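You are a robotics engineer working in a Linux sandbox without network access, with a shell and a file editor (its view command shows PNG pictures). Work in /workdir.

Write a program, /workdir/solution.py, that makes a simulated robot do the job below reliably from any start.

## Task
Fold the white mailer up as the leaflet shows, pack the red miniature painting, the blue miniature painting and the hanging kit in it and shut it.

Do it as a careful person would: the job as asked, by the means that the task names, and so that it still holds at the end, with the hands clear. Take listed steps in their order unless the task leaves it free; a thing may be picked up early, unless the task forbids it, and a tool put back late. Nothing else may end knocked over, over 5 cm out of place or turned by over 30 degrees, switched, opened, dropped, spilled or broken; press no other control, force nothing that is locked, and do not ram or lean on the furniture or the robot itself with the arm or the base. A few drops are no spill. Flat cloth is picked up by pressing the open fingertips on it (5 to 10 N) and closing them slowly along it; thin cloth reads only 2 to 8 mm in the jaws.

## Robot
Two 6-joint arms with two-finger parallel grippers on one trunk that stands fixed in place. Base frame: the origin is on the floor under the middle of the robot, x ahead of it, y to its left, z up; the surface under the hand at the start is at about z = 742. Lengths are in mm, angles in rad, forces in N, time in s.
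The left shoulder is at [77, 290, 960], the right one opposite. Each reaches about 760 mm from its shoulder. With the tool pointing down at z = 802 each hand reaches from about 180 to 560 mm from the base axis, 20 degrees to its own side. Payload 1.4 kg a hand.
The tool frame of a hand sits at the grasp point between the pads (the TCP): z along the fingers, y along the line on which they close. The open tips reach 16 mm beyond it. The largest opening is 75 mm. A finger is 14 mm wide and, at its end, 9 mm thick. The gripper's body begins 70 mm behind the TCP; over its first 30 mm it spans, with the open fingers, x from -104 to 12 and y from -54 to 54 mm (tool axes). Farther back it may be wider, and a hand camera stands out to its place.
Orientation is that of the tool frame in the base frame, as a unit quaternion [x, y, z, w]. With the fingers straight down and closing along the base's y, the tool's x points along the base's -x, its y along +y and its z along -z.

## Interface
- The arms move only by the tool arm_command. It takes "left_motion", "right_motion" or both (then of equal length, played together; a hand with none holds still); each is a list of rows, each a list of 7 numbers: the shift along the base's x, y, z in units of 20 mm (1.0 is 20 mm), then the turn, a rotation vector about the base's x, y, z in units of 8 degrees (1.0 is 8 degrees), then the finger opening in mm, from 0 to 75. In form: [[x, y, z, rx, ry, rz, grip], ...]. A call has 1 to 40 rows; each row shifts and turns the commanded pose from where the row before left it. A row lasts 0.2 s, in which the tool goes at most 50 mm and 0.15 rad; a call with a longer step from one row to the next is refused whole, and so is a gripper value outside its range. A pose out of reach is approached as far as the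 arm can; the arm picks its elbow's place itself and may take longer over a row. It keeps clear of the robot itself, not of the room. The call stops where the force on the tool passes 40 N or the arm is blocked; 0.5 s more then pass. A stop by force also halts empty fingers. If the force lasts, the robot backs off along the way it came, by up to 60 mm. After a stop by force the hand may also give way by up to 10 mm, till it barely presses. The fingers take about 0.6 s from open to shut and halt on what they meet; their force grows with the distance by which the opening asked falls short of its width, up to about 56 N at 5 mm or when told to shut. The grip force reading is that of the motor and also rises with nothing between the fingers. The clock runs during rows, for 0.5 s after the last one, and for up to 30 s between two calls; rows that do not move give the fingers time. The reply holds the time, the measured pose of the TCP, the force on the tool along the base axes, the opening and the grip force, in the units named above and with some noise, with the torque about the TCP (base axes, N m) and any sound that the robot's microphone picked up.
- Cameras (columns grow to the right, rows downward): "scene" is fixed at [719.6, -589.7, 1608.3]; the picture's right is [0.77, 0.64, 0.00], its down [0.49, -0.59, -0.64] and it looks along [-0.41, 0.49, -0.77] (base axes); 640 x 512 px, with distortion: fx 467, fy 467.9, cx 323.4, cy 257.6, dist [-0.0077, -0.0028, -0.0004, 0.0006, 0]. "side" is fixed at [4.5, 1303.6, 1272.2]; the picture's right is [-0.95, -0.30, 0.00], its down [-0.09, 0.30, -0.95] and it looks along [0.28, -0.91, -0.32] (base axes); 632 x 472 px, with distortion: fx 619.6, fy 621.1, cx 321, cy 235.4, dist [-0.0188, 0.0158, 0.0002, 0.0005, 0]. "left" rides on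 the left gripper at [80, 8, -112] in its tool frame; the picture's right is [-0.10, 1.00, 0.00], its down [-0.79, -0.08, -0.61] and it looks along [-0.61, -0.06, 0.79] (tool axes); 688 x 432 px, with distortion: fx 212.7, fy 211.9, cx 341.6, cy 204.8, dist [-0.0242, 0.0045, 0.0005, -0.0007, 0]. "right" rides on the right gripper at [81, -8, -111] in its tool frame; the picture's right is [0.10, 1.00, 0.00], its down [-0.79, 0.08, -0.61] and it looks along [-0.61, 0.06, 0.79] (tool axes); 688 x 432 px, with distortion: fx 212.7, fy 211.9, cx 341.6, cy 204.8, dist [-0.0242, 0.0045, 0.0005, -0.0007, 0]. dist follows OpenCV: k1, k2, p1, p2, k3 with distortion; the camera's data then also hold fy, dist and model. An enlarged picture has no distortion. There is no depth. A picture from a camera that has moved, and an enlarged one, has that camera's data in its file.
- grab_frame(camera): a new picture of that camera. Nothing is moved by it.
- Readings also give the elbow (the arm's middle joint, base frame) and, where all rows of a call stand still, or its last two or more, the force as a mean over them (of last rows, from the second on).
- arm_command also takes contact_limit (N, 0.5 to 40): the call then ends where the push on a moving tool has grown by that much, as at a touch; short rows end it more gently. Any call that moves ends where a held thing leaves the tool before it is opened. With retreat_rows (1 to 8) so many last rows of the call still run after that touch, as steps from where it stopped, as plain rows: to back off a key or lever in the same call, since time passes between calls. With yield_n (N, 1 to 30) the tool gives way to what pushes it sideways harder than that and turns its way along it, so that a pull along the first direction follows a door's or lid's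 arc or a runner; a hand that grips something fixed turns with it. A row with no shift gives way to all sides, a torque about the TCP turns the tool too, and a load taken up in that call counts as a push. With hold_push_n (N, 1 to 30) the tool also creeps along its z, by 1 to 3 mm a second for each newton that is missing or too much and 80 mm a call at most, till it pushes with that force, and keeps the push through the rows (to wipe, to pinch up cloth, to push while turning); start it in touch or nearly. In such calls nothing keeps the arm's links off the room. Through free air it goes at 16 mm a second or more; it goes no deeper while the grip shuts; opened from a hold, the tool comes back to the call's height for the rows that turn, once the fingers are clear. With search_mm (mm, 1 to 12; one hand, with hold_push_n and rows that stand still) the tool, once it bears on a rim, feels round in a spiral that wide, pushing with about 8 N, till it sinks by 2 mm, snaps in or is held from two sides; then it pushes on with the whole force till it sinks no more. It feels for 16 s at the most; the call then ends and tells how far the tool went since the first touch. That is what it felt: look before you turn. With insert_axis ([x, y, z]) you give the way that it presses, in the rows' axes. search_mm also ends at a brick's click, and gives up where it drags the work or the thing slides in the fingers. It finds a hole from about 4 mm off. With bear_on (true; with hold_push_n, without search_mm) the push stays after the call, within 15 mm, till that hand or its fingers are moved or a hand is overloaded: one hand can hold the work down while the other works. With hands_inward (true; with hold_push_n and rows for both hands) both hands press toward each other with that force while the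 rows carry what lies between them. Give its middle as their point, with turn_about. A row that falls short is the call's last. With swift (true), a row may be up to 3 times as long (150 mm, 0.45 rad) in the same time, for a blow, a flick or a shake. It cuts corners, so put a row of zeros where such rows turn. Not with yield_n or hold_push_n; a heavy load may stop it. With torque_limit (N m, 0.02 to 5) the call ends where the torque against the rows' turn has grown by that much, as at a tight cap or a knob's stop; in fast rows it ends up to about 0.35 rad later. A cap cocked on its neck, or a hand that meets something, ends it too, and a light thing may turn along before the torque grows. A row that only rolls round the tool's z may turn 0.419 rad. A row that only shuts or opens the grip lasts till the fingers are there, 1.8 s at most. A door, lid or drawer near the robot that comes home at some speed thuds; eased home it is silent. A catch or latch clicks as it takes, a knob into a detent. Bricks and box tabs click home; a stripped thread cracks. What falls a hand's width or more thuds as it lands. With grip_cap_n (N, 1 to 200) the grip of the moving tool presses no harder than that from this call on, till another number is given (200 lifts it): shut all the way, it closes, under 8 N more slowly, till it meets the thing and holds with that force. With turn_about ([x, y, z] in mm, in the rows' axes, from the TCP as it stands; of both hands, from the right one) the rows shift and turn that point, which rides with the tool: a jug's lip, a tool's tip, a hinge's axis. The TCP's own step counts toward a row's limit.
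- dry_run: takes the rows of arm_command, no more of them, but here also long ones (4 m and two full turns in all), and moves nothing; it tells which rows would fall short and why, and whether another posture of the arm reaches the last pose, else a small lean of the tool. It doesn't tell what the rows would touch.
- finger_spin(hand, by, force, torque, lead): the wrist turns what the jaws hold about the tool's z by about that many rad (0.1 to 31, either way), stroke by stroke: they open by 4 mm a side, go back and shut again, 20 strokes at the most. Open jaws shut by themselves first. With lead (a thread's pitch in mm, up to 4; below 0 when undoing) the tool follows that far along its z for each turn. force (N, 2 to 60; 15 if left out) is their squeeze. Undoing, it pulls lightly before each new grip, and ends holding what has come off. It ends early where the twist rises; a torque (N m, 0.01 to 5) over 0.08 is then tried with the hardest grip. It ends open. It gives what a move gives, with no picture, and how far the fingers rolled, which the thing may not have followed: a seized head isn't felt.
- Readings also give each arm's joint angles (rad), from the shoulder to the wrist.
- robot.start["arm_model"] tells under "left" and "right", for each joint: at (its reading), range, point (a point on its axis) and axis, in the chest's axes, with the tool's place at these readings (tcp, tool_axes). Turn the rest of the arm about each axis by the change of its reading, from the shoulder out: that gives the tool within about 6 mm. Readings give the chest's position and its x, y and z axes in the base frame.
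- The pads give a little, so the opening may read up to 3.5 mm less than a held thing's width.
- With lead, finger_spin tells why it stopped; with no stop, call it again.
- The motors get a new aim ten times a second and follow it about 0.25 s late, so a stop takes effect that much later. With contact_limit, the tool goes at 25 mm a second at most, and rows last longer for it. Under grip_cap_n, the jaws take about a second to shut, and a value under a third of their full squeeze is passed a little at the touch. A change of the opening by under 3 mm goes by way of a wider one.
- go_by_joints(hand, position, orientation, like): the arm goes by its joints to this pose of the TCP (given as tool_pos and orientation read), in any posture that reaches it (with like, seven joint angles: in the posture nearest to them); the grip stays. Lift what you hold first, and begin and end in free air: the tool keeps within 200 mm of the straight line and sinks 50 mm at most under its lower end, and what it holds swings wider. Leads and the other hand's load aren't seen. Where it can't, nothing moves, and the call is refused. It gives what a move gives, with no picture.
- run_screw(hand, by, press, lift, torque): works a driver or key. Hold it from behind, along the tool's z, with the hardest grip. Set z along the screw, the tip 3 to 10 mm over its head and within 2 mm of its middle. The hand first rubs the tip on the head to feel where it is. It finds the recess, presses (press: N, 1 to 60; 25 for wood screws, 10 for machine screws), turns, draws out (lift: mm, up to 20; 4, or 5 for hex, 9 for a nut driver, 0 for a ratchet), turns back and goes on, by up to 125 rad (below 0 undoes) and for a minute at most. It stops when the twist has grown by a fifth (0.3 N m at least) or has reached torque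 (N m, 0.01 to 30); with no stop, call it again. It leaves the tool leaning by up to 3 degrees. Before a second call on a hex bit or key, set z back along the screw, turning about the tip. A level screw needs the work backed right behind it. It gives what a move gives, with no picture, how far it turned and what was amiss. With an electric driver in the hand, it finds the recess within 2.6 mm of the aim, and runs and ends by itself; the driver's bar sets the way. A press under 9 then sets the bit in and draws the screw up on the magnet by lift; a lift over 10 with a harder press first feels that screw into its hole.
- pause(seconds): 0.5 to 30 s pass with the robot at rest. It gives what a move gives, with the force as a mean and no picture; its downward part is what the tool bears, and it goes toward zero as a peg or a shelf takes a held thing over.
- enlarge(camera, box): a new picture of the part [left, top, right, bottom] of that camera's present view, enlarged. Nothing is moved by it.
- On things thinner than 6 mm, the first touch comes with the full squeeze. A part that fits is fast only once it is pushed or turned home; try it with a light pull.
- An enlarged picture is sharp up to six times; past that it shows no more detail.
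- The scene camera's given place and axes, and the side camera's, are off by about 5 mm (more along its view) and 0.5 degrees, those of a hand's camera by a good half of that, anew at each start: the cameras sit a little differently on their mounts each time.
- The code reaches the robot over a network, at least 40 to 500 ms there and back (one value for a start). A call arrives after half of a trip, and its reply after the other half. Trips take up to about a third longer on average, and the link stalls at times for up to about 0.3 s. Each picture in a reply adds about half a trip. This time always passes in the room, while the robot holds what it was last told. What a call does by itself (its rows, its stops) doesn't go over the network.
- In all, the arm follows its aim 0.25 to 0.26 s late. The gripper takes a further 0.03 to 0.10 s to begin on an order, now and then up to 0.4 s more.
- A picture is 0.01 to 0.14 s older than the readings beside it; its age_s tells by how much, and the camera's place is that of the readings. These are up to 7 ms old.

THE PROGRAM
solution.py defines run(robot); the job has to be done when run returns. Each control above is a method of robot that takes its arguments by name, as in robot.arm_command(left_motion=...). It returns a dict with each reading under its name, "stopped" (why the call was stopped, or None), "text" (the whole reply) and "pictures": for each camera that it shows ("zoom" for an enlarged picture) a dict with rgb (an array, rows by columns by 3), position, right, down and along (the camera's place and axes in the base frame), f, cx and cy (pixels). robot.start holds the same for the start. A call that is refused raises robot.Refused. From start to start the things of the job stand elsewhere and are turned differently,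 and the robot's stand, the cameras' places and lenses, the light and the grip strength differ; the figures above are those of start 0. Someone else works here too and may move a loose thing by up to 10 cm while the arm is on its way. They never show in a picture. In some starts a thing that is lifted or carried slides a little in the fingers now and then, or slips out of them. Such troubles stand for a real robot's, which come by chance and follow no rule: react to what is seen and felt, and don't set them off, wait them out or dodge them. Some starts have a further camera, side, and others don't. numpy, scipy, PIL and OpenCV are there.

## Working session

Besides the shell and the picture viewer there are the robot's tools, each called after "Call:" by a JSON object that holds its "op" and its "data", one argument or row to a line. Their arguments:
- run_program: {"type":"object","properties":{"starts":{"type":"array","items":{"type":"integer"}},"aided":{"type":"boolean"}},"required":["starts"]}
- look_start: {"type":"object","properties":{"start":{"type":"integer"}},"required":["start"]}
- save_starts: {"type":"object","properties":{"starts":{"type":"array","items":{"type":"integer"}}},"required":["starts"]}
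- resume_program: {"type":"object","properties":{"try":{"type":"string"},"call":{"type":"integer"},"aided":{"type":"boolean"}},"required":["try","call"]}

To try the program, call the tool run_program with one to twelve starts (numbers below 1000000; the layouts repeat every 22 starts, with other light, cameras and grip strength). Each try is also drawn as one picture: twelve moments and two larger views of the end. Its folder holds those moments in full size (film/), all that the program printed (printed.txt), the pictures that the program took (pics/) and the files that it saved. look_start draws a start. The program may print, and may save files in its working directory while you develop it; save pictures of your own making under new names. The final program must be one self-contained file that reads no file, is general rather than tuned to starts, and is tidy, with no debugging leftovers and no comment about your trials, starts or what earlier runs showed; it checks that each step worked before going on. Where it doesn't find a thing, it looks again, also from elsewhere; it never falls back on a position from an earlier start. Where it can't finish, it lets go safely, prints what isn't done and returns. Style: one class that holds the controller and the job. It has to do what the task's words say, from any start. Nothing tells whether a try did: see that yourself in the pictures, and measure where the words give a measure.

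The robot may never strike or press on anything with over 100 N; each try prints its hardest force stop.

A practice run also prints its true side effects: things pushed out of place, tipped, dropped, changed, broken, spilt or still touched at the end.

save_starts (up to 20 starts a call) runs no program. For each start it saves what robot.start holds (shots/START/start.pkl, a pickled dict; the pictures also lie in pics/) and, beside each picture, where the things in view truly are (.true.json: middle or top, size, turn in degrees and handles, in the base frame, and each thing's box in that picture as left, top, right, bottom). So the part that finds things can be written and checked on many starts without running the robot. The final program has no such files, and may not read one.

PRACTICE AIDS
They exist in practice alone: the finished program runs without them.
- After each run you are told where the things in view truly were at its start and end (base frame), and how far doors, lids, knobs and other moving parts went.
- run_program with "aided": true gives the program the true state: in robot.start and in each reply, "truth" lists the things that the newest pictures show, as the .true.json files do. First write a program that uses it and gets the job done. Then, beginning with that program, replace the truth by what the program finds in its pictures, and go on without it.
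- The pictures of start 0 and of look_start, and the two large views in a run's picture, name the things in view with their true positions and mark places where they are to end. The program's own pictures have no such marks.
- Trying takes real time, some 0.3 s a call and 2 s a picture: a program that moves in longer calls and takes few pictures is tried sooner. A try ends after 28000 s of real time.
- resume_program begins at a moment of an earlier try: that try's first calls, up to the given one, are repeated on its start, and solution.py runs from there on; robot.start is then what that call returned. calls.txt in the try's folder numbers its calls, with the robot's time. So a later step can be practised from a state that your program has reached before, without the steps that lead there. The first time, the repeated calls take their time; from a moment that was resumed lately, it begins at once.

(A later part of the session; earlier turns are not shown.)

```bash
cd /workdir; cat src/a_head.py src/b_ctl.py
```

```text
"""Folds the white mailer, packs the two paintings and the hanging kit into it and shuts it.

Room frame: x to the robot's right, y ahead of it, z up from the table (mm, degrees).
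Mailer frame: origin under the middle of its floor, x to its right wall, y to its back wall.
"""
import contextlib
import itertools
import re
from collections import namedtuple

import cv2
import numpy as np
from scipy.ndimage import map_coordinates
from scipy.signal import fftconvolve
from scipy.spatial.distance import cdist
from scipy.spatial.transform import Rotation


def rot(vector):
    return cv2.Rodrigues(np.array(vector, float))[0]


def unrot(matrix):
    return Rotation.from_matrix(matrix[:3, :3]).as_rotvec()


def spin(axis, degrees):
    return rot(np.eye(3)['xyz'.index(axis)] * np.radians(degrees))


def pose(turn, place):
    matrix = np.eye(4)
    matrix[:3, :3], matrix[:3, 3] = turn, place
    return matrix


def flat(x, y, heading=0.0):
    """A pose on the table."""
    return pose(spin('z', heading), (x, y, 0))


def up(height):
    return pose(np.eye(3), (0, 0, height))


def unflat(matrix):
    return np.array([matrix[0, 3], matrix[1, 3], np.degrees(np.arctan2(matrix[1, 0], matrix[0, 0]))])


def carry(matrix, points):
    return np.asarray(points, float) @ matrix[:3, :3].T + matrix[:3, 3]


def polar(radius, degrees):
    return radius * np.array([np.cos(np.radians(degrees)), np.sin(np.radians(degrees))])


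def wrap(degrees, period=360):
    return (degrees + period / 2) % period - period / 2


def refine(misses, guess, rounds, soft):
    """Least squares that heeds misses beyond `soft` less and less. Gives the fit, its misses and its weight matrix."""
    guess = np.array(guess, float)
    for _ in range(rounds):
        now = misses(guess)
        heed = 1 / np.sqrt(1 + (now / soft) ** 2)
        slopes = np.array([(misses(guess + 0.01 * unit) - now) * 100 * heed for unit in np.eye(len(guess))])
        weight = slopes @ slopes.T + 1e-6 * np.eye(len(guess))
        guess -= np.linalg.solve(weight, slopes @ (now * heed))
    return guess, misses(guess), weight


def mirrored(half):
    return half + [(-x, y) for x, y in half[::-1] if x]


inv = np.linalg.inv
norm = np.linalg.norm

HANDS = ('left', 'right')
SIGN = {'left': -1, 'right': 1}
OTHER = {'left': 'right', 'right': 'left'}
ROOM = pose(spin('z', -90), (0, 0, 742))  # the room frame in the robot's base frame
JOINTS = [0, 1, 3, 4, 5, 6]
SPRINGS = np.array([80, 80, 80, 10, 10, 10])  # stiffness of the joints, N m per rad
FRICTION = np.radians([.15, .35, .22, .25, .23, .2])  # the lag that their friction causes
DOWN = np.array([[0., -1, 0], [-1, 0, 0], [0, 0, -1]])  # fingers down, camera toward the robot
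TIP = 16.0  # from the TCP to the fingertips
PAD = 8.4  # thickness of a fingertip
CARD = 2.8
WALL = 73.0
LEAFLET = (420, 193)  # width and depth of the leaflet's stand
CELL = 5
TABLE = np.stack(np.meshgrid(np.arange(-800, 801, CELL), np.arange(50, 901, CELL), [CARD]), -1)[:, :, 0]

# Where the mailer is worked on: x, y and heading.
SIDEWAYS = (150, 420, 90)
STRAIGHT = (0, 388, 0)
CLOSE_BY = (0, 350, 0)
REST = ((265, 365, 200), 25, 5, -5)  # where the right hand rests and looks from: place, lean, pitch and roll

# The blank, panel by panel: parent, a point of the crease, its axis, outline when flat.
PANELS = {
    'floor': (None, (0, 0), (1, 0), mirrored([(93.5, -56.5), (93.5, 56.5)])),
    'front': ('floor', (0, -56.5), (-1, 0), mirrored(
        [(0, -118.6), (5.4, -120), (9.6, -124), (11.1, -129.6), (90.3, -129.6), (90.3, -56.5)])),
    'back': ('floor', (0, 56.5), (1, 0), mirrored([(90.3, 56.5), (90.3, 130.2)])),
    'lid': ('back', (0, 130), (1, 0), mirrored([(82.6, 130), (82.6, 240.5)])),
    'flap': ('lid', (0, 240.5), (1, 0), mirrored(
        [(77.3, 240.5), (77.3, 286.3), (76, 293), (71.3, 300.7), (64, 305.6), (55, 307.3)]))}
SIDE_PANELS = {
    'front ear': ('front', 90, [(90, -127.5), (117.5, -125.8), (142.2, -111.8), (142.2, -64.2), (138.3, -60.3),
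                                (90, -60.3)]),
    'back ear': ('back', 90, [(90, 60.3), (138.3, 60.3), (142.2, 64.2), (142.2, 111.8), (117.5, 125.8), (90, 127.5)]),
    'outer': ('floor', 93.5, [(93.5, -58), (166.5, -58), (166.5, 58), (93.5, 58)]),
    'top': ('outer', 166.5, [(166.5, -53.7), (173, -53.7), (173, 53.7), (166.5, 53.7)]),
    'inner': ('top', 173, [(173, -53.5), (244, -50.7), (244, -41), (247, -38.5), (247, -21), (244, -18.5),
                           (244, 18.5), (247, 21), (247, 38.5), (244, 41), (244, 50.7), (173, 53.5)]),
    'wing': ('lid', 82.6, [(82.6, 132.8), (92.7, 134.3), (105, 139), (113, 144), (121, 150.6), (135, 164.8),
                           (146, 179.6), (145.8, 210.8), (82.6, 233.6)])}
PANELS.update({
    f'{hand} {name}': (f'{hand} {parent}' if parent in SIDE_PANELS else parent, (SIGN[hand] * crease, 0),
                       (0, -SIGN[hand]), [(SIGN[hand] * x, y) for x, y in outline][::SIGN[hand]])
    for hand in HANDS for name, (parent, crease, outline) in SIDE_PANELS.items()})
LID_PANELS = ['lid', 'flap', 'left wing', 'right wing']

PLAY = {'front': (-4, 120), 'back': (40, 100), 'lid': (-12, 104), 'flap': (-12, 130), 'ear': (-76, 130),
        'outer': (-2, 94), 'top': (-2, 100), 'inner': (-2, 112), 'wing': (-8, 130)}  # the angles that creases may have

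# Points on the card's edges in a view: panel, place in the blank, pixel, outward direction, and whether they are clear.
Contour = namedtuple('Contour', 'panels points pixels outward clear')

# The mailer as views show it: how well they bear it out, the share of its outline found, its pose and its creases.
Fit = namedtuple('Fit', 'evidence share box bend')

# A stop on a hand's way: pose, opening, the force to push with, and where that force acts
# (how far across the jaws, and how far behind the fingertips).
Stop = namedtuple('Stop', 'pose opening push across behind', defaults=(None, (0, 0, 0), 0.0, 0.0))

# What is packed, in this order: size, and colour (hue, its spread, least saturation).
GOODS = {'red miniature painting': ((75, 52, 16), (0, 16, 110)),
         'blue miniature painting': ((75, 52, 16), (217, 25, 80)),
         'hanging kit': ((70, 44, 16), (50, 10, 130))}
LEANS = (0, 12, -12, 24, -24, 36)  # of a hand that takes one of them, along its length
PACKING_LEANS = (18, 12, 24)


class Failure(Exception):
    """A step cannot be done."""


class Packer:
    """The controller of both arms, their eyes, and the job."""

    def __init__(self, robot):
        self.robot = robot
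        self.reading = {key: value for key, value in robot.start.items() if key != 'pictures'}
        self.chain = {hand: self.read_chain(robot.start, hand) for hand in HANDS}
        self.errors = {hand: np.zeros(24) for hand in HANDS}
        self.command = {hand: self.read_pose(hand) for hand in HANDS}
        self.grip = {hand: min(75.0, self.reading[f'{hand}_width']) for hand in HANDS}
        self.droop = {hand: np.zeros(6) for hand in HANDS}
        self.adrift = set()  # hands whose call ended early, so that their commanded pose is known only roughly
        self.box = None  # the mailer's pose
        self.bend = dict.fromkeys(PANELS, 0.0)  # the angle of each panel's crease
        self.chart, self.rim_panel, self.rim_point, self.rim_direction = self.survey()
        self.goods = {}  # the poses of the goods that lie on the table
        self.load = None  # the hand that holds one of them, its name, and the grasp
        self.clicks = 0

    # ------------------------------------------------------------ kinematics

    @staticmethod
    def read_chain(start, hand):
        model = start['arm_model'][hand]
        chest = inv(ROOM) @ pose(np.eye(3), start['chest position'])
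        axes = np.array(model['axis'], float)[JOINTS] @ chest[:3, :3].T
        tool = pose(Rotation.from_matrix(np.array(model['tool_axes']).T).as_matrix(), model['tcp'])
        return {'at': np.array(model['at'])[JOINTS], 'range': np.array(model['range'])[JOINTS],
                'points': carry(chest, np.array(model['point'])[JOINTS]),
                'axes': axes / norm(axes, axis=1)[:, None], 'tool': chest @ tool}

    def forward(self, hand, joints):
        """The tool's pose, the joints' axes and a point on each, as the motors have them."""
        chain, link, axes, points = self.chain[hand], np.eye(4), [], []
        for axis, point, angle in zip(chain['axes'], chain['points'], joints - chain['at']):
            axes.append(link[:3, :3] @ axis)
            points.append(carry(link, point))
            turn = rot(axis * angle)
            link = link @ pose(turn, point - turn @ point)
        return link @ chain['tool'], np.array(axes), np.array(points)

    def inverse(self, hand, goal, joints=None):
        """Joint angles for a pose, and the miss that is left."""
        limits = self.chain[hand]['range']
        joints = np.array([0.5, 0.5, 1.4, 1.0, 1.55, 0.5]) if joints is None else joints.copy()
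        for _ in range(60):
            tool, axes, points = self.forward(hand, joints)
            miss = np.r_[goal[:3, 3] - tool[:3, 3], 200 * unrot(goal[:3, :3] @ tool[:3, :3].T)]
            if norm(miss) < 0.05:
                break
            jacobian = np.vstack([np.cross(axes, tool[:3, 3] - points).T, 200 * axes.T])
            step = np.linalg.solve(jacobian.T @ jacobian + 25 * np.eye(6), jacobian.T @ miss)
            before = joints
            joints = np.clip(joints + step * min(1, 0.4 / np.abs(step).max()), limits[:, 0] + .06, limits[:, 1] - .06)
            if np.abs(joints - before).max() < 1e-4:
                break
        return joints, norm(miss)

    def true_pose(self, hand, joints, errors=None):
        """The tool's pose with the joints' offsets, their sag and the shoulder's misplacement."""
        errors = self.errors[hand] if errors is None else errors
        tool, axes, points = self.forward(hand, joints)
        order = np.arange(6)[:, None]
        levers = (carry(tool, (-44, 0, -110)) - points + (order < 3) * (points[3] - points)
                  + (order < 2) * 1.3 * (points[2] - points))
        load = (axes * np.cross(levers, (0, 0, -1))).sum(1) / 100
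        turn, middle = rot(np.radians(errors[12:15])), np.array([0, 400, 0])
        shoulder = pose(turn, middle - turn @ middle + errors[15:18])
        return shoulder @ self.forward(hand, joints + np.radians(errors[:6] + errors[6:12] * load))[0]

    def read_pose(self, hand):
        turn = Rotation.from_quat(self.reading[f'{hand}_orientation']).as_matrix()
        return inv(ROOM) @ pose(turn, self.reading[f'{hand}_tool_pos'])

    def read_joints(self, hand):
        return self.inverse(hand, self.read_pose(hand), np.array(self.reading[f'{hand}_joint angles'])[JOINTS])[0]

    def where(self, hand):
        return self.true_pose(hand, self.read_joints(hand))

    def motor_joints(self, hand, goal):
        """The readings at which the tool truly is at the goal, or as near as it gets, and the miss."""
        joints, asked = None, goal
        for _ in range(3):
            joints, miss = self.inverse(hand, asked, joints)
            asked = goal @ inv(self.true_pose(hand, joints)) @ self.forward(hand, joints)[0]
        return joints, miss

    def wind_up(self, hand, joints, push, across, behind):
        """How far beyond their angles the soft joints must be sent for a fingertip to push with a force."""
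        tool, axes, points = self.forward(hand, joints)
        return np.cross(axes, carry(tool, (0, -SIGN[hand] * across, TIP - behind)) - points) @ push / 1000 / SPRINGS

    def order_pose(self, hand, joints):
        limits = self.chain[hand]['range']
        return self.forward(hand, np.clip(joints, limits[:, 0] + .06, limits[:, 1] - .06))[0]

    def wound(self, hand, stop):
        """The pose that a hand is sent to for a stop."""
        joints = self.inverse(hand, stop.pose)[0]
        return self.order_pose(hand, joints + self.wind_up(hand, joints, stop.push, stop.across, stop.behind))

    @staticmethod
    def aim(hand, place, lean=0.0, pitch=0.0, roll=0.0, across=0.0, back=0.0):
        """A tool pose, written for the right hand and mirrored for the left.

        The fingertips point inward by lean and ahead by pitch; roll turns the camera outward. The point that
        comes to the place lies level with the tips, `across` from the middle of the jaws (outward at roll 0)
        and `back` toward the camera.
        """
        turn = spin('y', lean) @ spin('x', pitch) @ spin('z', roll) @ DOWN
        goal = pose(turn, np.array(place, float) - turn @ (back, -across, TIP))
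        return goal if hand == 'right' else np.diag([-1., 1, 1, 1]) @ goal @ np.diag([1., -1, 1, 1])

    @staticmethod
    def finger_points(opening, spacing=9):
        points = []
        for z in np.arange(TIP, -67, -spacing):
            slope = np.interp(-z, (-16, 15, 37, 49), (-6, -35, -59, -98))
            thick = np.interp(-z, (-16, 55), (PAD, 21))
            points += [(x, side * (opening / 2 + depth), z) for side in (-1, 1) for depth in (0, thick)
                       for x in np.linspace(slope, 6, int((6 - slope) / spacing) + 2)]
        return np.array(points)

    def hull(self, hand, goal, opening):
        """The arm at a pose as parts made of balls (middles, radius); None if it is out of reach."""
        joints, miss = self.inverse(hand, goal)
        if miss > 1:
            return None
        _, axes, points = self.forward(hand, joints)

        def block(low, high):
            return carry(goal, list(itertools.product(*(np.linspace(a, b, int((b - a) / 15) + 2)
                                                        for a, b in zip(low, high)))))

        return {'fingers': (carry(goal, self.finger_points(opening)), 0),
                'body': (block((-101, -51, -97), (9, 51, -73)), 4),
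                'camera': (block((76, -17, -134), (100, 17, -110)), 4),
                'bracket': (carry(goal, np.linspace((-20, 0, -150), (80, 0, -135), 8)), 10),
                'motor': (carry(goal, np.linspace((-44, 0, -110), (-44, 0, -200), 7)), 32),
                'wrist': (np.r_[np.linspace(points[4] - 20 * axes[4], points[4], 3),
                                np.linspace(points[3] - 20 * axes[3], points[3] + 20 * axes[3], 4)], 35),
                'forearm': (np.linspace(points[2], points[3], 12), 30)}

    @staticmethod
    def gap(one, other):
        """The distance between two hulls."""
        return min(cdist(a, b).min() - r - s for a, r in one.values() for b, s in other.values())

    @staticmethod
    def trunk_gap(hull):
        low, high = np.array([-400, -110, 98]), np.array([400, 145, 131])
        return min(norm(np.maximum(0, np.maximum(low - points, points - high)), axis=1).min() - radius
                   for part, (points, radius) in hull.items() if part != 'forearm')

    def margin(self, hand, goal, opening=0):
        """How much room an arm has at a pose: to the trunk, to the table and to its joints' ends."""
        hull = self.hull(hand, goal, opening)
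        if hull is None:
            return -99.0
        joints, (low, high) = self.inverse(hand, goal)[0], self.chain[hand]['range'].T
        return min(self.trunk_gap(hull) - 18, 3 * np.degrees(np.minimum(joints - low, high - joints).min() - .06),
                   *(points[:, 2].min() - radius for part, (points, radius) in hull.items() if part != 'fingers'))

    # ------------------------------------------------------------ motion

    def call(self, control, **arguments):
        reply = getattr(self.robot, control)(**arguments)
        self.reading.update({key: value for key, value in reply.items() if key != 'pictures'})
        self.clicks += reply['text'].count('click')
        return reply

    def rows(self, hand, stops, step, turn):
        """The rows that lead through the stops, each with the number of its stop."""
        rows, here, grip = [], self.command[hand], self.grip[hand]
        for number, (goal, opening) in enumerate(stops):
            grip = grip if opening is None else opening
            shift = ROOM[:3, :3] @ (goal[:3, 3] - here[:3, 3])
            twist = ROOM[:3, :3] @ unrot(goal[:3, :3] @ here[:3, :3].T)
            count = int(max(1, np.ceil(norm(shift) / step), np.ceil(norm(twist) / turn)))
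            row = [*(shift / count / 20).tolist(), *(np.degrees(twist) / count / 8).tolist(), float(grip)]
            rows += [(row, number)] * count
            here = goal
        return rows

    def play(self, stops, step=30, turn=0.13, **options):
        """Takes the motors through their stops; False if the call ended early.

        Card that leaves the jaws ends a call too, and then the hands go on to the stops that are left.
        """
        rows = {hand: self.rows(hand, path, step, turn) for hand, path in stops.items()}
        count = max(map(len, rows.values()))
        rows = {hand: part + [([0.0] * 6 + part[-1][0][6:], part[-1][1])] * (count - len(part))
                for hand, part in rows.items()}
        for first in range(0, count, 40):
            motions = {f'{hand}_motion': [row for row, _ in part[first:first + 40]] for hand, part in rows.items()}
            reply = self.call('arm_command', **motions, **options)
            short = re.search(r'\(row (\d+):[^)]*short by', reply['text'])
            ended = short or re.search(r'row (\d+)', reply['stopped'] or '')
            done = min(count, first + (int(ended[1]) if ended else 40))
            for hand, part in rows.items():
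                for row, _ in part[first:done]:
                    twist, shift = np.radians(row[3:6]) * 8 @ ROOM[:3, :3], 20 * np.array(row[:3]) @ ROOM[:3, :3]
                    self.command[hand] = pose(rot(twist) @ self.command[hand][:3, :3], self.command[hand][:3, 3] + shift)
                    self.grip[hand] = row[6]
            if reply['stopped']:
                self.command, self.adrift = {hand: self.read_pose(hand) for hand in HANDS}, set(HANDS)
            if short or reply['stopped']:
                self.adrift |= set(stops)
                return 'left the tool' in (reply['stopped'] or '') and self.play(
                    {hand: path[rows[hand][done - 1][1]:] for hand, path in stops.items()}, step, turn, **options)
        return True

    def orders(self, hand, path, frame=np.eye(4)):
        """For each stop: the joint angles that are wanted, those to be sent to get them, and the opening."""
        orders, before = [], self.read_joints(hand)
        for stop in path if isinstance(path, list) else [path]:
            stop = Stop(*stop) if isinstance(stop, tuple) else Stop(stop)
            wanted, miss = self.motor_joints(hand, frame @ stop.pose)
            if miss > 30:
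                raise Failure(f'a place is out of reach of the {hand} hand')
            wind_up = self.wind_up(hand, wanted, frame[:3, :3] @ stop.push, stop.across, stop.behind)
            orders.append((wanted, wanted + self.lag(hand, wanted - before) + wind_up, stop.opening))
            before = wanted
        return orders

    def move(self, paths, frame=np.eye(4), settle=0, **options):
        """Moves hands through true poses, given in the frame. A stop is a pose or a Stop."""
        orders = {hand: self.orders(hand, path, frame) for hand, path in paths.items()}
        arrived = self.play({hand: [(self.order_pose(hand, sent), opening) for _, sent, opening in part]
                             for hand, part in orders.items()}, **options)
        for _ in range(settle):
            late = {}
            for hand, (*_, (wanted, sent, _)) in orders.items():
                if norm((self.forward(hand, wanted)[0] - self.read_pose(hand))[:3, 3]) > 1.2:
                    sent += wanted - self.read_joints(hand)
                    late[hand] = [(self.order_pose(hand, sent), None)]
            arrived = arrived and (not late or self.play(late))
        return arrived

    def way(self, hand, stop, frame=np.eye(4)):
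        """Stops on the straight way to a goal, with the wrist turning as its joints allow."""
        stop = Stop(*stop) if isinstance(stop, tuple) else Stop(stop)
        here, goal = self.where(hand), frame @ stop.pose
        start, end = self.read_joints(hand), self.motor_joints(hand, goal)[0]
        return [Stop(pose(self.true_pose(hand, start + share * (end - start))[:3, :3],
                          here[:3, 3] + share * (goal - here)[:3, 3]), stop.opening)
                for share in np.linspace(0, 1, int(np.abs(end - start).max() / 0.8) + 2)[1:]]

    def travel(self, goals, frame=np.eye(4), **options):
        """Takes free hands straight to their goals."""
        for hand in goals:
            expected = self.order_pose(hand, self.read_joints(hand) + self.droop[hand])
            if hand in self.adrift or norm((expected - self.command[hand])[:3, 3]) > 8:
                self.anchor(hand)
        return self.move({hand: self.way(hand, stop, frame) for hand, stop in goals.items()},
                         step=45, turn=0.14, **options)

    def can_do(self, *turns):
        """Asks the robot whether the hands could take these turns, each a hand and its stops, one after the other."""
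        motions = {f'{hand}_motion': [] for hand in HANDS}
        for hand, path in turns:
            try:
                stops = [(self.order_pose(hand, sent), 0) for _, sent, _ in self.orders(hand, path)]
            except Failure:
                return False
            rows = [row for row, _ in self.rows(hand, stops, 1000, 3)]
            motions[f'{hand}_motion'] += rows
            motions[f'{OTHER[hand]}_motion'] += [[0.0] * 7] * len(rows)
        return 'short' not in self.call('dry_run', **motions)['text']

    def lag(self, hand, travel):
        """By how much the joints, held back by friction and weight, end short of their orders."""
        return self.droop[hand] + FRICTION * np.tanh(travel / 0.004)

    def anchor(self, hand):
        """Orders a free hand to its own place in absolute terms, so that its commanded pose is known exactly."""
        goal = self.order_pose(hand, self.read_joints(hand) + self.droop[hand])
        place = ROOM @ goal
        self.call('go_by_joints', hand=hand, position=place[:3, 3].tolist(),
                  orientation=Rotation.from_matrix(place[:3, :3]).as_quat().tolist(),
                  like=self.reading[f'{hand}_joint angles'])
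        self.command[hand] = goal
        self.adrift -= {hand}

    def shift(self, offsets, opening=None, **options):
        """Moves hands by offsets in the room, from where they were last sent."""
        return self.play({hand: [(pose(np.eye(3), offset) @ self.command[hand], opening)]
                          for hand, offset in offsets.items()}, **options)

    def jaws(self, hand, opening, force=200):
        """Opens or shuts the jaws and tells how wide they then are."""
        self.play({hand: [(self.command[hand], opening)] * 2}, grip_cap_n=force)
        return self.reading[f'{hand}_width']
```

```bash
cd /workdir; cat src/c_eye.py src/d_cal.py
```

```text
    # ------------------------------------------------------------ pictures

    def picture(self, camera):
        view = dict(self.call('grab_frame', camera=camera)['pictures'][camera], camera=camera)
        turn = Rotation.from_matrix(np.array([view['right'], view['down'], view['along']]).T).as_matrix()
        view['pose'] = inv(ROOM) @ pose(turn, view['position'])
        if camera in HANDS:
            view['joints'], view['mount'] = self.read_joints(camera), inv(self.read_pose(camera)) @ view['pose']
            view['pose'] = self.camera_pose(view, self.errors[camera])
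        view['colour'] = view['rgb'].astype(np.float32)
        return view

    def camera_pose(self, view, errors):
        mount = view['mount'] @ pose(rot(np.radians(errors[18:21])), errors[21:24])
        return self.true_pose(view['camera'], view['joints'], errors) @ mount

    @staticmethod
    def project(view, points, camera=None):
        """Pixels of points; those behind the lens or far out of its field land far off the picture."""
        camera = view['pose'] if camera is None else camera
        local = (np.asarray(points, float) - camera[:3, 3]) @ camera[:3, :3]
        depth = np.maximum(local[..., 2], 1e-3)
        x, y = np.clip(local[..., 0] / depth, -50, 50), np.clip(local[..., 1] / depth, -50, 50)
        k1, k2, p1, p2, k3 = view.get('dist', (0, 0, 0, 0, 0))
        r2 = np.minimum(x * x + y * y, 5)
        gain = 1 + r2 * (k1 + r2 * (k2 + r2 * k3))
        x, y = x * gain + 2 * p1 * x * y + p2 * (r2 + 2 * x * x), y * gain + p1 * (r2 + 2 * y * y) + 2 * p2 * x * y
        return np.stack([view['f'] * x + view['cx'], view.get('fy', view['f']) * y + view['cy']], -1)

    @staticmethod
    def sample(view, pixels):
        """Colours at pixels; black off the picture."""
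        where = [pixels[..., 1], pixels[..., 0]]
        return np.stack([map_coordinates(view['colour'][..., band], where, order=1) for band in range(3)], -1)

    @staticmethod
    def warmth(colour):
        return (colour[..., 0] - colour[..., 2]) / (colour.sum(-1) + 10)

    def is_wood(self, colour):
        return (self.warmth(colour) > 0.095) & (colour[..., 0] > 45)

    def is_card(self, colour):
        return (np.abs(self.warmth(colour)) < 0.085) & (colour[..., 2] > 85)

    # ------------------------------------------------------------ the mailer's shape

    @staticmethod
    def panel_poses(bend):
        """For each panel, the motion that takes it from the flat blank's middle plane to its place."""
        poses = {}
        for name, (parent, point, axis, _) in PANELS.items():
            turn, point = rot(np.radians(bend[name]) * np.r_[axis, 0.]), np.r_[point, 0.]
            above = poses[parent] if parent else pose(np.eye(3), (0, 0, CARD / 2))
            poses[name] = above @ pose(turn, point - turn @ point)
        return poses

    def placed(self, box, bend):
        return box @ np.array(list(self.panel_poses(bend).values()))

    @staticmethod
    def rim(name, spacing):
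        """Points along a panel's outline, and the outline's direction at each."""
        outline = np.array(PANELS[name][3], float)
        points, directions = [], []
        for start, end in zip(outline, np.roll(outline, -1, 0)):
            length = norm(end - start)
            count = max(1, int(length / spacing)) if length > 5 else 0
            points += [np.r_[start + (end - start) * (index + .5) / count, 0] for index in range(count)]
            directions += [np.r_[end - start, 0] / length] * count
        return np.array(points), np.array(directions)

    def survey(self):
        """The flat blank as a map of panel numbers, and its rims' points: their panels, places and directions."""
        chart = np.full((700, 700), -1, np.int32)
        for number, (*_, outline) in enumerate(PANELS.values()):
            cv2.fillPoly(chart, [np.round(np.array(outline) + 350).astype(np.int32)], number)
        rims = [self.rim(name, 5) for name in PANELS]
        numbers = np.repeat(np.arange(len(rims)), [len(points) for points, _ in rims])
        return chart, numbers, *map(np.concatenate, zip(*rims))

    def depths(self, poses, eye, points):
        """For each panel and point, how far along the line of sight the panel lies (1: at the point)."""
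        start = np.einsum('pji,pj->pi', poses[:, :3, :3], eye - poses[:, :3, 3])[:, None]
        rays = (points - eye) @ poses[:, :3, :3]
        depth = -start[..., 2] / (rays[..., 2] + 1e-9)
        x, y = (np.clip(start[..., axis] + depth * rays[..., axis] + 350.5, 0, 699).astype(int) for axis in (0, 1))
        return np.where((self.chart[y, x] == np.arange(len(poses))[:, None]) & (depth > 0), depth, np.inf)

    def contour(self, view, poses, camera=None):
        """The edges and creases that a view must show; `clear` are the edges of broad faces with no card behind them."""
        camera = view['pose'] if camera is None else camera
        eye, turns, numbers = camera[:3, 3], poses[self.rim_panel, :3, :3], self.rim_panel
        points = np.einsum('nij,nj->ni', turns, self.rim_point) + poses[numbers, :3, 3]
        along, normal = np.einsum('nij,nj->ni', turns, self.rim_direction), turns[:, :, 2]
        distance, height = norm(points - eye, axis=1), ((eye - points) * normal).sum(1)
        across = np.cross(points - eye, along) * np.sign(height)[:, None]
        across /= norm(across, axis=1)[:, None] + 1e-9
        side = np.sign((across * normal).sum(1))[:, None] * CARD / 2
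        shown = self.depths(poses, eye, points).min(0) > 1 - 5 / distance
        points = points + side * normal
        behind = self.depths(poses, eye, points + across * (3.5 * distance / view['f'])[:, None])
        gap, facing = (behind.min(0) - 1) * distance, np.abs((poses[behind.argmin(0), :3, 2] * normal).sum(1))
        pixels = self.project(view, points, camera)
        tangent = self.project(view, points + along, camera) - pixels
        outward = np.c_[-tangent[:, 1], tangent[:, 0]] * (np.sign(height) / (norm(tangent, axis=1) + 1e-9))[:, None]
        shown &= ((pixels > 6) & (pixels < np.array(view['rgb'].shape[1::-1]) - 7)).all(1)
        shown &= (gap > np.where(facing < 0.8, 1, 25)) | (facing > 0.95) & (gap < 8)
        clear = np.isinf(gap) & (np.abs(height) > 0.15 * distance)
        return Contour(*(part[shown] for part in (numbers, self.rim_point + side * (0, 0, 1), pixels, outward, clear)))

    def edges(self, view, pixels, outward, reach):
        """Seeks the step from card to table along each direction; tells where it was found and how far off."""
        offsets = np.arange(-reach - 4, reach + 4.01, 0.5)
        colour = self.sample(view, pixels[:, None] + offsets[None, :, None] * outward[:, None])
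        step = colour[:, 6:-10, 2] - colour[:, 10:-6, 2]
        fitting = (self.warmth(colour[:, 2:-14]) < 0.08) & self.is_wood(colour[:, 16:])
        score = np.where(fitting, step / (1 + (offsets[8:-8] / reach) ** 2), 0)
        rows, best = np.arange(len(pixels)), score.argmax(1)
        found = (score[rows, best] > 14) & (best > 0) & (best < score.shape[1] - 1)
        best = np.clip(best, 1, score.shape[1] - 2)
        before, peak, after = (step[rows, best + index] for index in (-1, 0, 1))
        fine = np.clip((before - after) / (2 * (before - 2 * peak + after) - 1e-6), -1, 1)
        return found, offsets[8:-8][best] + fine / 2

    def table_map(self, views):
        """The table cell by cell: 1 where the views show card, -1 where they show wood."""
        colours = [self.sample(view, self.project(view, TABLE)) for view in views]
        return np.clip(sum(self.is_card(colour).astype(float) - self.is_wood(colour) for colour in colours), -1, 1)

    @staticmethod
    def stencil(outlines, frame, shape):
        cells = np.zeros(shape, np.uint8)
        for outline in outlines:
            cv2.fillPoly(cells, [np.round((outline @ frame[:2, :2].T + frame[:2, 3]) / CELL).astype(np.int32)], 1)
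        return cells

    def search(self, table, outlines, headings, open_side=()):
        """Where a map shows card of a shape with wood round it, but for an open side, and how well (0 to 1)."""
        matches = []
        for heading in headings:
            shape, unknown = (self.stencil(part, flat(70 * CELL, 70 * CELL, heading), (141, 141))
                              for part in (outlines, open_side))
            border = (cv2.dilate(shape, np.ones((13, 13))) - shape) * (1 - unknown)
            score = fftconvolve(table, (shape / shape.sum() - border / border.sum())[::-1, ::-1], 'same') / 2
            matches.append((score.max(), *TABLE.reshape(-1, 3)[score.argmax(), :2], heading))
        score, *place = max(matches)
        return flat(*place), score

    def search_blank(self, views):
        return self.search(self.table_map(views), [outline for *_, outline in PANELS.values()], range(-180, 180, 4))

    def search_leaflet(self, views):
        """The middle of the leaflet's lower edge, with y pointing behind it; None if it is not seen."""
        corner, half = flat(*-TABLE[0, 0, :2]), LEAFLET[0] / 2
        blank = self.stencil([outline for *_, outline in PANELS.values()], corner @ self.box, TABLE.shape[:2])
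        table = self.table_map(views) * (1 - cv2.dilate(blank, np.ones((3, 3)))) * (TABLE[..., 1] < 830)
        leaflet, match = self.search(table, [mirrored([(half, 0), (half, 25)])], range(-60, 61, 2),
                                     [mirrored([(half + 50, 15), (half + 50, 80)])])
        if match < 0.45:
            return None
        view = min(views, key=lambda view: norm((view['pose'] - leaflet)[:3, 3]))
        corners = [(-half, 36, 74), (-half, 0, 3), (half, 0, 3), (half, 36, 74)]
        points = np.concatenate([np.linspace(start, end, 30)[2:-2] for start, end in zip(corners, corners[1:])])
        directions = np.repeat(np.diff(corners, axis=0), 26, 0) / 100
        for reach in (20, 8, 3):
            pixels = self.project(view, carry(leaflet, points))
            tangent = self.project(view, carry(leaflet, points + directions)) - pixels
            outward = np.c_[-tangent[:, 1], tangent[:, 0]] / norm(tangent, axis=1)[:, None]
            found, offsets = self.edges(view, pixels, outward, reach)

            def misses(change):
                moved = self.project(view, carry(leaflet @ flat(*change), points)) - pixels
                return np.r_[((moved * outward).sum(1) - offsets)[found], change / 20]

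            leaflet = leaflet @ flat(*refine(misses, np.zeros(3), 5, reach / 5)[0])
        return leaflet

    def fit_camera(self, view):
        """The camera's pose in the frame of the flat blank, with a weight matrix; None if the fit is poor."""
        camera = inv(self.box) @ view['pose']
        for reach in (28, 16, 8, 4, 3):
            panels, points, pixels, outward, clear = self.contour(view, self.placed(np.eye(4), self.bend), camera)
            found, offsets = self.edges(view, pixels, outward, reach)
            found &= clear & ~np.isin(panels, [list(PANELS).index(name) for name in LID_PANELS])
            if found.sum() < 50:
                return None
            points, outward = points[found] + (0, 0, CARD / 2), outward[found]
            seen = pixels[found] + offsets[found, None] * outward

            def misses(change):
                moved = camera @ pose(rot(change[:3] / 200), change[3:])
                return ((self.project(view, points, moved) - seen) * outward).sum(1)

            change, left, weight = refine(misses, np.zeros(6), 5, reach / 6)
            camera = camera @ pose(rot(change[:3] / 200), change[3:])
        if np.median(np.abs(left)) > 0.4:
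            return None
        spread = inv(weight) + np.diag([.3, .3, .3, .4, .4, .4]) ** 2
        return camera, inv(np.linalg.cholesky(spread))

    def fit_errors(self, sightings):
        """Fits the errors of both arms and the blank's pose to the camera poses that the blank revealed."""
        expected = np.repeat([1.5, .6, .7, 4, .3, 2.5], [6, 6, 3, 3, 3, 3])

        def misses(guess):
            errors, box = dict(zip(HANDS, guess[3:].reshape(2, 24))), flat(*guess[:3])
            parts = [errors[hand] / expected for hand in HANDS]
            for view, camera, weight in sightings:
                gap = inv(box @ camera) @ self.camera_pose(view, errors[view['camera']])
                parts.append(weight @ np.r_[200 * unrot(gap), gap[:3, 3]])
            return np.concatenate(parts)

        guess = refine(misses, np.r_[unflat(self.box), self.errors['left'], self.errors['right']], 1, 1e3)[0]
        guess, left, _ = refine(misses, guess, 3, 3)
        self.box, self.errors = flat(*guess[:3]), dict(zip(HANDS, guess[3:].reshape(2, 24)))
        return norm(left[48:].reshape(-1, 6), axis=1)

    def prepare(self, view):
        """Adds to a view where it shows wood and the robot, and how its brightness slopes."""
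        colour = cv2.GaussianBlur(view['colour'], (0, 0), 0.7)
        robot = ((colour.max(-1) < 85) & (self.warmth(colour) < 0.07)).astype(np.uint8)
        view['free'] = cv2.dilate(cv2.morphologyEx(robot, cv2.MORPH_OPEN, np.ones((5, 5))), np.ones((7, 7))) == 0
        view['wood'] = cv2.morphologyEx(self.is_wood(colour).astype(np.uint8), cv2.MORPH_OPEN, np.ones((3, 3)))
        view['slope'] = np.stack(np.gradient(np.log(colour[..., 2] + 20))[::-1], -1)
        return view

    def evidence(self, views, box, bend):
        """How well the views bear a shape out: edges count for it, and their lack or wood in its place against it."""
        poses, total = self.placed(box, bend), 0
        for view in views:
            _, _, pixels, outward, _ = self.contour(view, poses)
            x, y = np.round(pixels + np.array([-3, -1, 0, 1])[:, None, None] * outward).astype(int).transpose(2, 0, 1)
            slope = view['slope'][y[1:], x[1:]]
            step = np.abs((slope * outward).sum(-1)) - np.abs(slope[..., 0] * outward[:, 1] - slope[..., 1] * outward[:, 0])
            votes = np.clip((step * [[.7], [1], [.7]]).max(0) / 0.02 - 0.6, -0.6, None)
            votes = np.minimum(votes, 1 + votes / 10) - 1.5 * view['wood'][y[0], x[0]]
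            crowding = np.maximum(0, 1 - cdist(pixels, pixels) / 7).sum(1)
            total += (votes / crowding * view['free'][y[2], x[2]]).sum()
        return total

    def fit_box(self, views, box, bend, names, reaches):
        """Fits the mailer's pose and the named creases to its outline against the table; tells the share found."""
        for reach in reaches:
            sights, count = [], 0
            for view in views:
                panels, points, pixels, outward, clear = self.contour(view, self.placed(box, bend))
                found, offsets = self.edges(view, pixels, outward, reach)
                found &= clear
                sights.append((view, panels[found], np.c_[points, np.ones(len(points))][found],
                               (pixels + offsets[:, None] * outward)[found], outward[found]))
                count += clear.sum()

            def changed(change):
                return box @ flat(*change[:3]), {**bend, **{name: bend[name] + more for name, more in zip(names, change[3:])}}

            def misses(change):
                poses = self.placed(*changed(change))
                return np.concatenate([((self.project(view, np.einsum('nij,nj->ni', poses[panels, :3], points)) - seen)
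                                        * outward).sum(1) for view, panels, points, seen, outward in sights]
                                      + [change * np.r_[[.1] * 3, [.4] * len(names)]])

            change, left, _ = refine(misses, np.zeros(3 + len(names)), 3, max(0.7, reach / 5))
            box, bend = changed(change)
        return box, bend, (np.abs(left) < 1).sum() / max(count, 100)

    def scan(self, views, box, bend, name, span):
        """The angle of one crease that the views bear out best, within a span of its present one."""
        low, high = next(limits for kind, limits in PLAY.items() if name.endswith(kind))
        for step, width in ((2 if name in ('back', 'lid') else 4, span), (1, 3)):
            angles = [angle for angle in bend[name] + np.arange(-width, width + 1, step) if low <= angle <= high]
            bend = max(({**bend, name: angle} for angle in angles or [np.clip(bend[name], low, high)]),
                       key=lambda trial: self.evidence(views, box, trial) - abs(trial[name] - bend[name]) / 100)
        return bend

    def fit_mailer(self, views, box, bend, names):
        """The mailer's pose and shape, starting from a guess at both; the named creases may be far off."""
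        walls = ['back'] if bend['back'] > 20 else ['front'] if bend['front'] > 20 else []
        box, bend, _ = self.fit_box(views, box, bend, walls, (24, 12, 6, 3))
        for span in (240, 12):
            for name in names:
                bend = self.scan(views, box, bend, name, span)
            box, bend, share = self.fit_box(views, box, bend, walls, (4, 2))
        return Fit(self.evidence(views, box, bend), share, box, bend)

    # ------------------------------------------------------------ finding the goods

    def spot(self, view, name, base=0.0):
        """One of the goods as a view shows it, lying at a height: its pose and the fit's miss; None if unseen."""
        hue, saturation, value = np.moveaxis(cv2.cvtColor(view['rgb'], cv2.COLOR_RGB2HSV_FULL).astype(float), -1, 0)
        size, (middle, spread, vivid) = GOODS[name]
        mask = (np.abs(wrap(hue * 360 / 256 - middle)) < spread) & (saturation > vivid) & (value > 35)
        mask = cv2.morphologyEx(mask.astype(np.uint8), cv2.MORPH_CLOSE, np.ones((3, 3)))
        mask = cv2.morphologyEx(mask, cv2.MORPH_OPEN, np.ones((3, 3)))
        corners = np.array(list(itertools.product((-.5, .5), (-.5, .5), (0, 1)))) * size + (0, 0, base)
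        directions, fits = polar(1, np.arange(0, 360, 10)), []
        for patch in sorted(cv2.findContours(mask, cv2.RETR_EXTERNAL, cv2.CHAIN_APPROX_SIMPLE)[0], key=cv2.contourArea)[-4:]:
            pixels = patch[:, 0].astype(float)
            ray = np.r_[((pixels.min(0) + pixels.max(0)) / 2 - (view['cx'], view['cy'])) / view['f'], 1]
            depth = (base + 8 - view['pose'][2, 3]) / (view['pose'][2, :3] @ ray)
            x, y, _ = carry(view['pose'], ray * depth)
            if depth < 0 or abs(x) > 640 or not 150 < y < 720 or cv2.contourArea(patch) * (depth / view['f']) ** 2 < 700:
                continue
            extent = (pixels @ directions).max(0) + 0.5

            def misses(guess):
                return (self.project(view, carry(flat(*guess), corners)) @ directions).max(0) - extent

            for heading in (0, 45, 90, 135):
                place, left, _ = refine(misses, (x, y, heading), 8, 1.5)
                fits.append((np.abs(left).mean() * depth / view['f'], *place))
        if not fits or min(fits)[0] > 12:
            return None
        return flat(*min(fits)[1:]), min(fits)[0]
    # ------------------------------------------------------------ getting ready

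    def rest_pose(self, hand):
        return self.aim(hand, *REST)

    def rest(self, hands=HANDS):
        self.travel({hand: (self.rest_pose(hand), 75) for hand in hands})

    def look(self, expected, hands=HANDS):
        """Finds the mailer's pose, and the creases that may have changed, each given with a guess at its angle."""
        guess, views = {**self.bend, **expected}, []
        for stand in (REST, ((240, 410, 250), 12, 5, 15), ((300, 330, 240), 25, 15, -20)):
            self.travel({hand: (self.aim(hand, *stand), 75) for hand in hands})
            views += [self.prepare(self.picture(hand)) for hand in hands]
            fits = [self.fit_mailer(views, self.box, guess, expected)]
            if fits[0].share < 0.35:
                for bend in (guess, self.bend):
                    boxes = [self.fit_box(views, self.box @ flat(*change), bend, [], (40, 20, 10, 5))[0]
                             for change in itertools.product((-65, 0, 65), (-65, 0, 65), (-15, 15))]
                    box = max(boxes, key=lambda box: self.evidence(views, box, bend))
                    fits.append(self.fit_mailer(views, box, bend, expected))
            best = max(fits, key=lambda fit: fit.evidence)
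            self.note('seen', best, expected)
            if best.share > 0.25 and best.evidence > 70:
                self.box, self.bend = best.box, best.bend
                return
        raise Failure('the mailer is not to be seen')

    def recheck(self, *names, hands=HANDS):
        self.look({name: self.bend[name] for name in names}, hands)

    def lies_at(self, place, distance, turn):
        x, y, heading = unflat(inv(flat(*place)) @ self.box)
        return np.hypot(x, y) < distance and abs(heading) < turn

    def find_blank(self):
        """Finds the flat mailer roughly."""
        for stand in (REST, ((200, 400, 280), 10, 10, 45), ((330, 330, 260), 25, 15, -20)):
            self.travel({hand: (self.aim(hand, *stand), 75) for hand in HANDS})
            self.box, match = self.search_blank([self.picture(camera) for camera in (*HANDS, 'scene')])
            if match > 0.4:
                return
        raise Failure('the flat mailer is not to be seen')

    def view_blank(self, stands):
        """Learns the errors of arms and cameras by viewing the flat mailer; gives the views that show it well."""
        self.errors = {hand: np.zeros(24) for hand in HANDS}
        self.find_blank()
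        sightings, misses = [], []
        for count, stand in enumerate(stands):
            self.move({hand: self.aim(hand, *stand) for hand in HANDS})
            for hand in HANDS:
                wanted = self.motor_joints(hand, self.aim(hand, *stand))[0]
                self.droop[hand] += np.clip(wanted - self.read_joints(hand), -.015, .015) / (count + 1)
            fits = [(view, self.fit_camera(view)) for view in [self.picture(hand) for hand in HANDS]]
            sightings += [(view, *fit) for view, fit in fits if fit]
            if sightings:
                misses = self.fit_errors(sightings)
        self.note('calibrated', len(sightings), misses, unflat(self.box))
        return [dict(view, pose=self.box @ camera, miss=miss) for (view, camera, _), miss in zip(sightings, misses)]

    def calibrate(self):
        """Views the flat mailer from many sides, and tells whether arms and cameras then agree."""
        views = self.view_blank([REST, ((170, 400, 150), 0, 0, 90), ((100, 410, 110), 35, 10, 90),
                                 ((130, 460, 120), 10, 30, 45), ((240, 380, 110), -25, 15, 20),
                                 ((130, 340, 100), 10, 0, -30), ((90, 330, 90), 45, 0, 0),
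                                 ((150, 280, 120), 5, -28, 85), ((130, 330, 150), 0, -12, 30)])
        return all(sum(view['camera'] == hand and view['miss'] < 5 for view in views) >= 6 for hand in HANDS)

    def caught(self, leaflet, margin):
        """The points of the flat mailer's rims that lie within the leaflet's stand, in the stand's frame."""
        points = carry(inv(leaflet) @ self.box, self.rim_point)[:, :2]
        return points[(np.abs(points - (0, LEAFLET[1] / 2)) < np.array(LEAFLET) / 2 + margin).all(1)]

    def free_blank(self):
        """Makes sure that no part of the flat mailer is caught under the leaflet's stand."""
        views = self.view_blank([((190, 400, 220), 0, 20, 0)])
        leaflet = self.search_leaflet(views) if views else None
        self.note('leaflet', leaflet is not None and (unflat(leaflet), [len(self.caught(leaflet, m)) for m in (0, 10, 30)]))

    def note(self, *words):
        pass

    mark = sync = note
```

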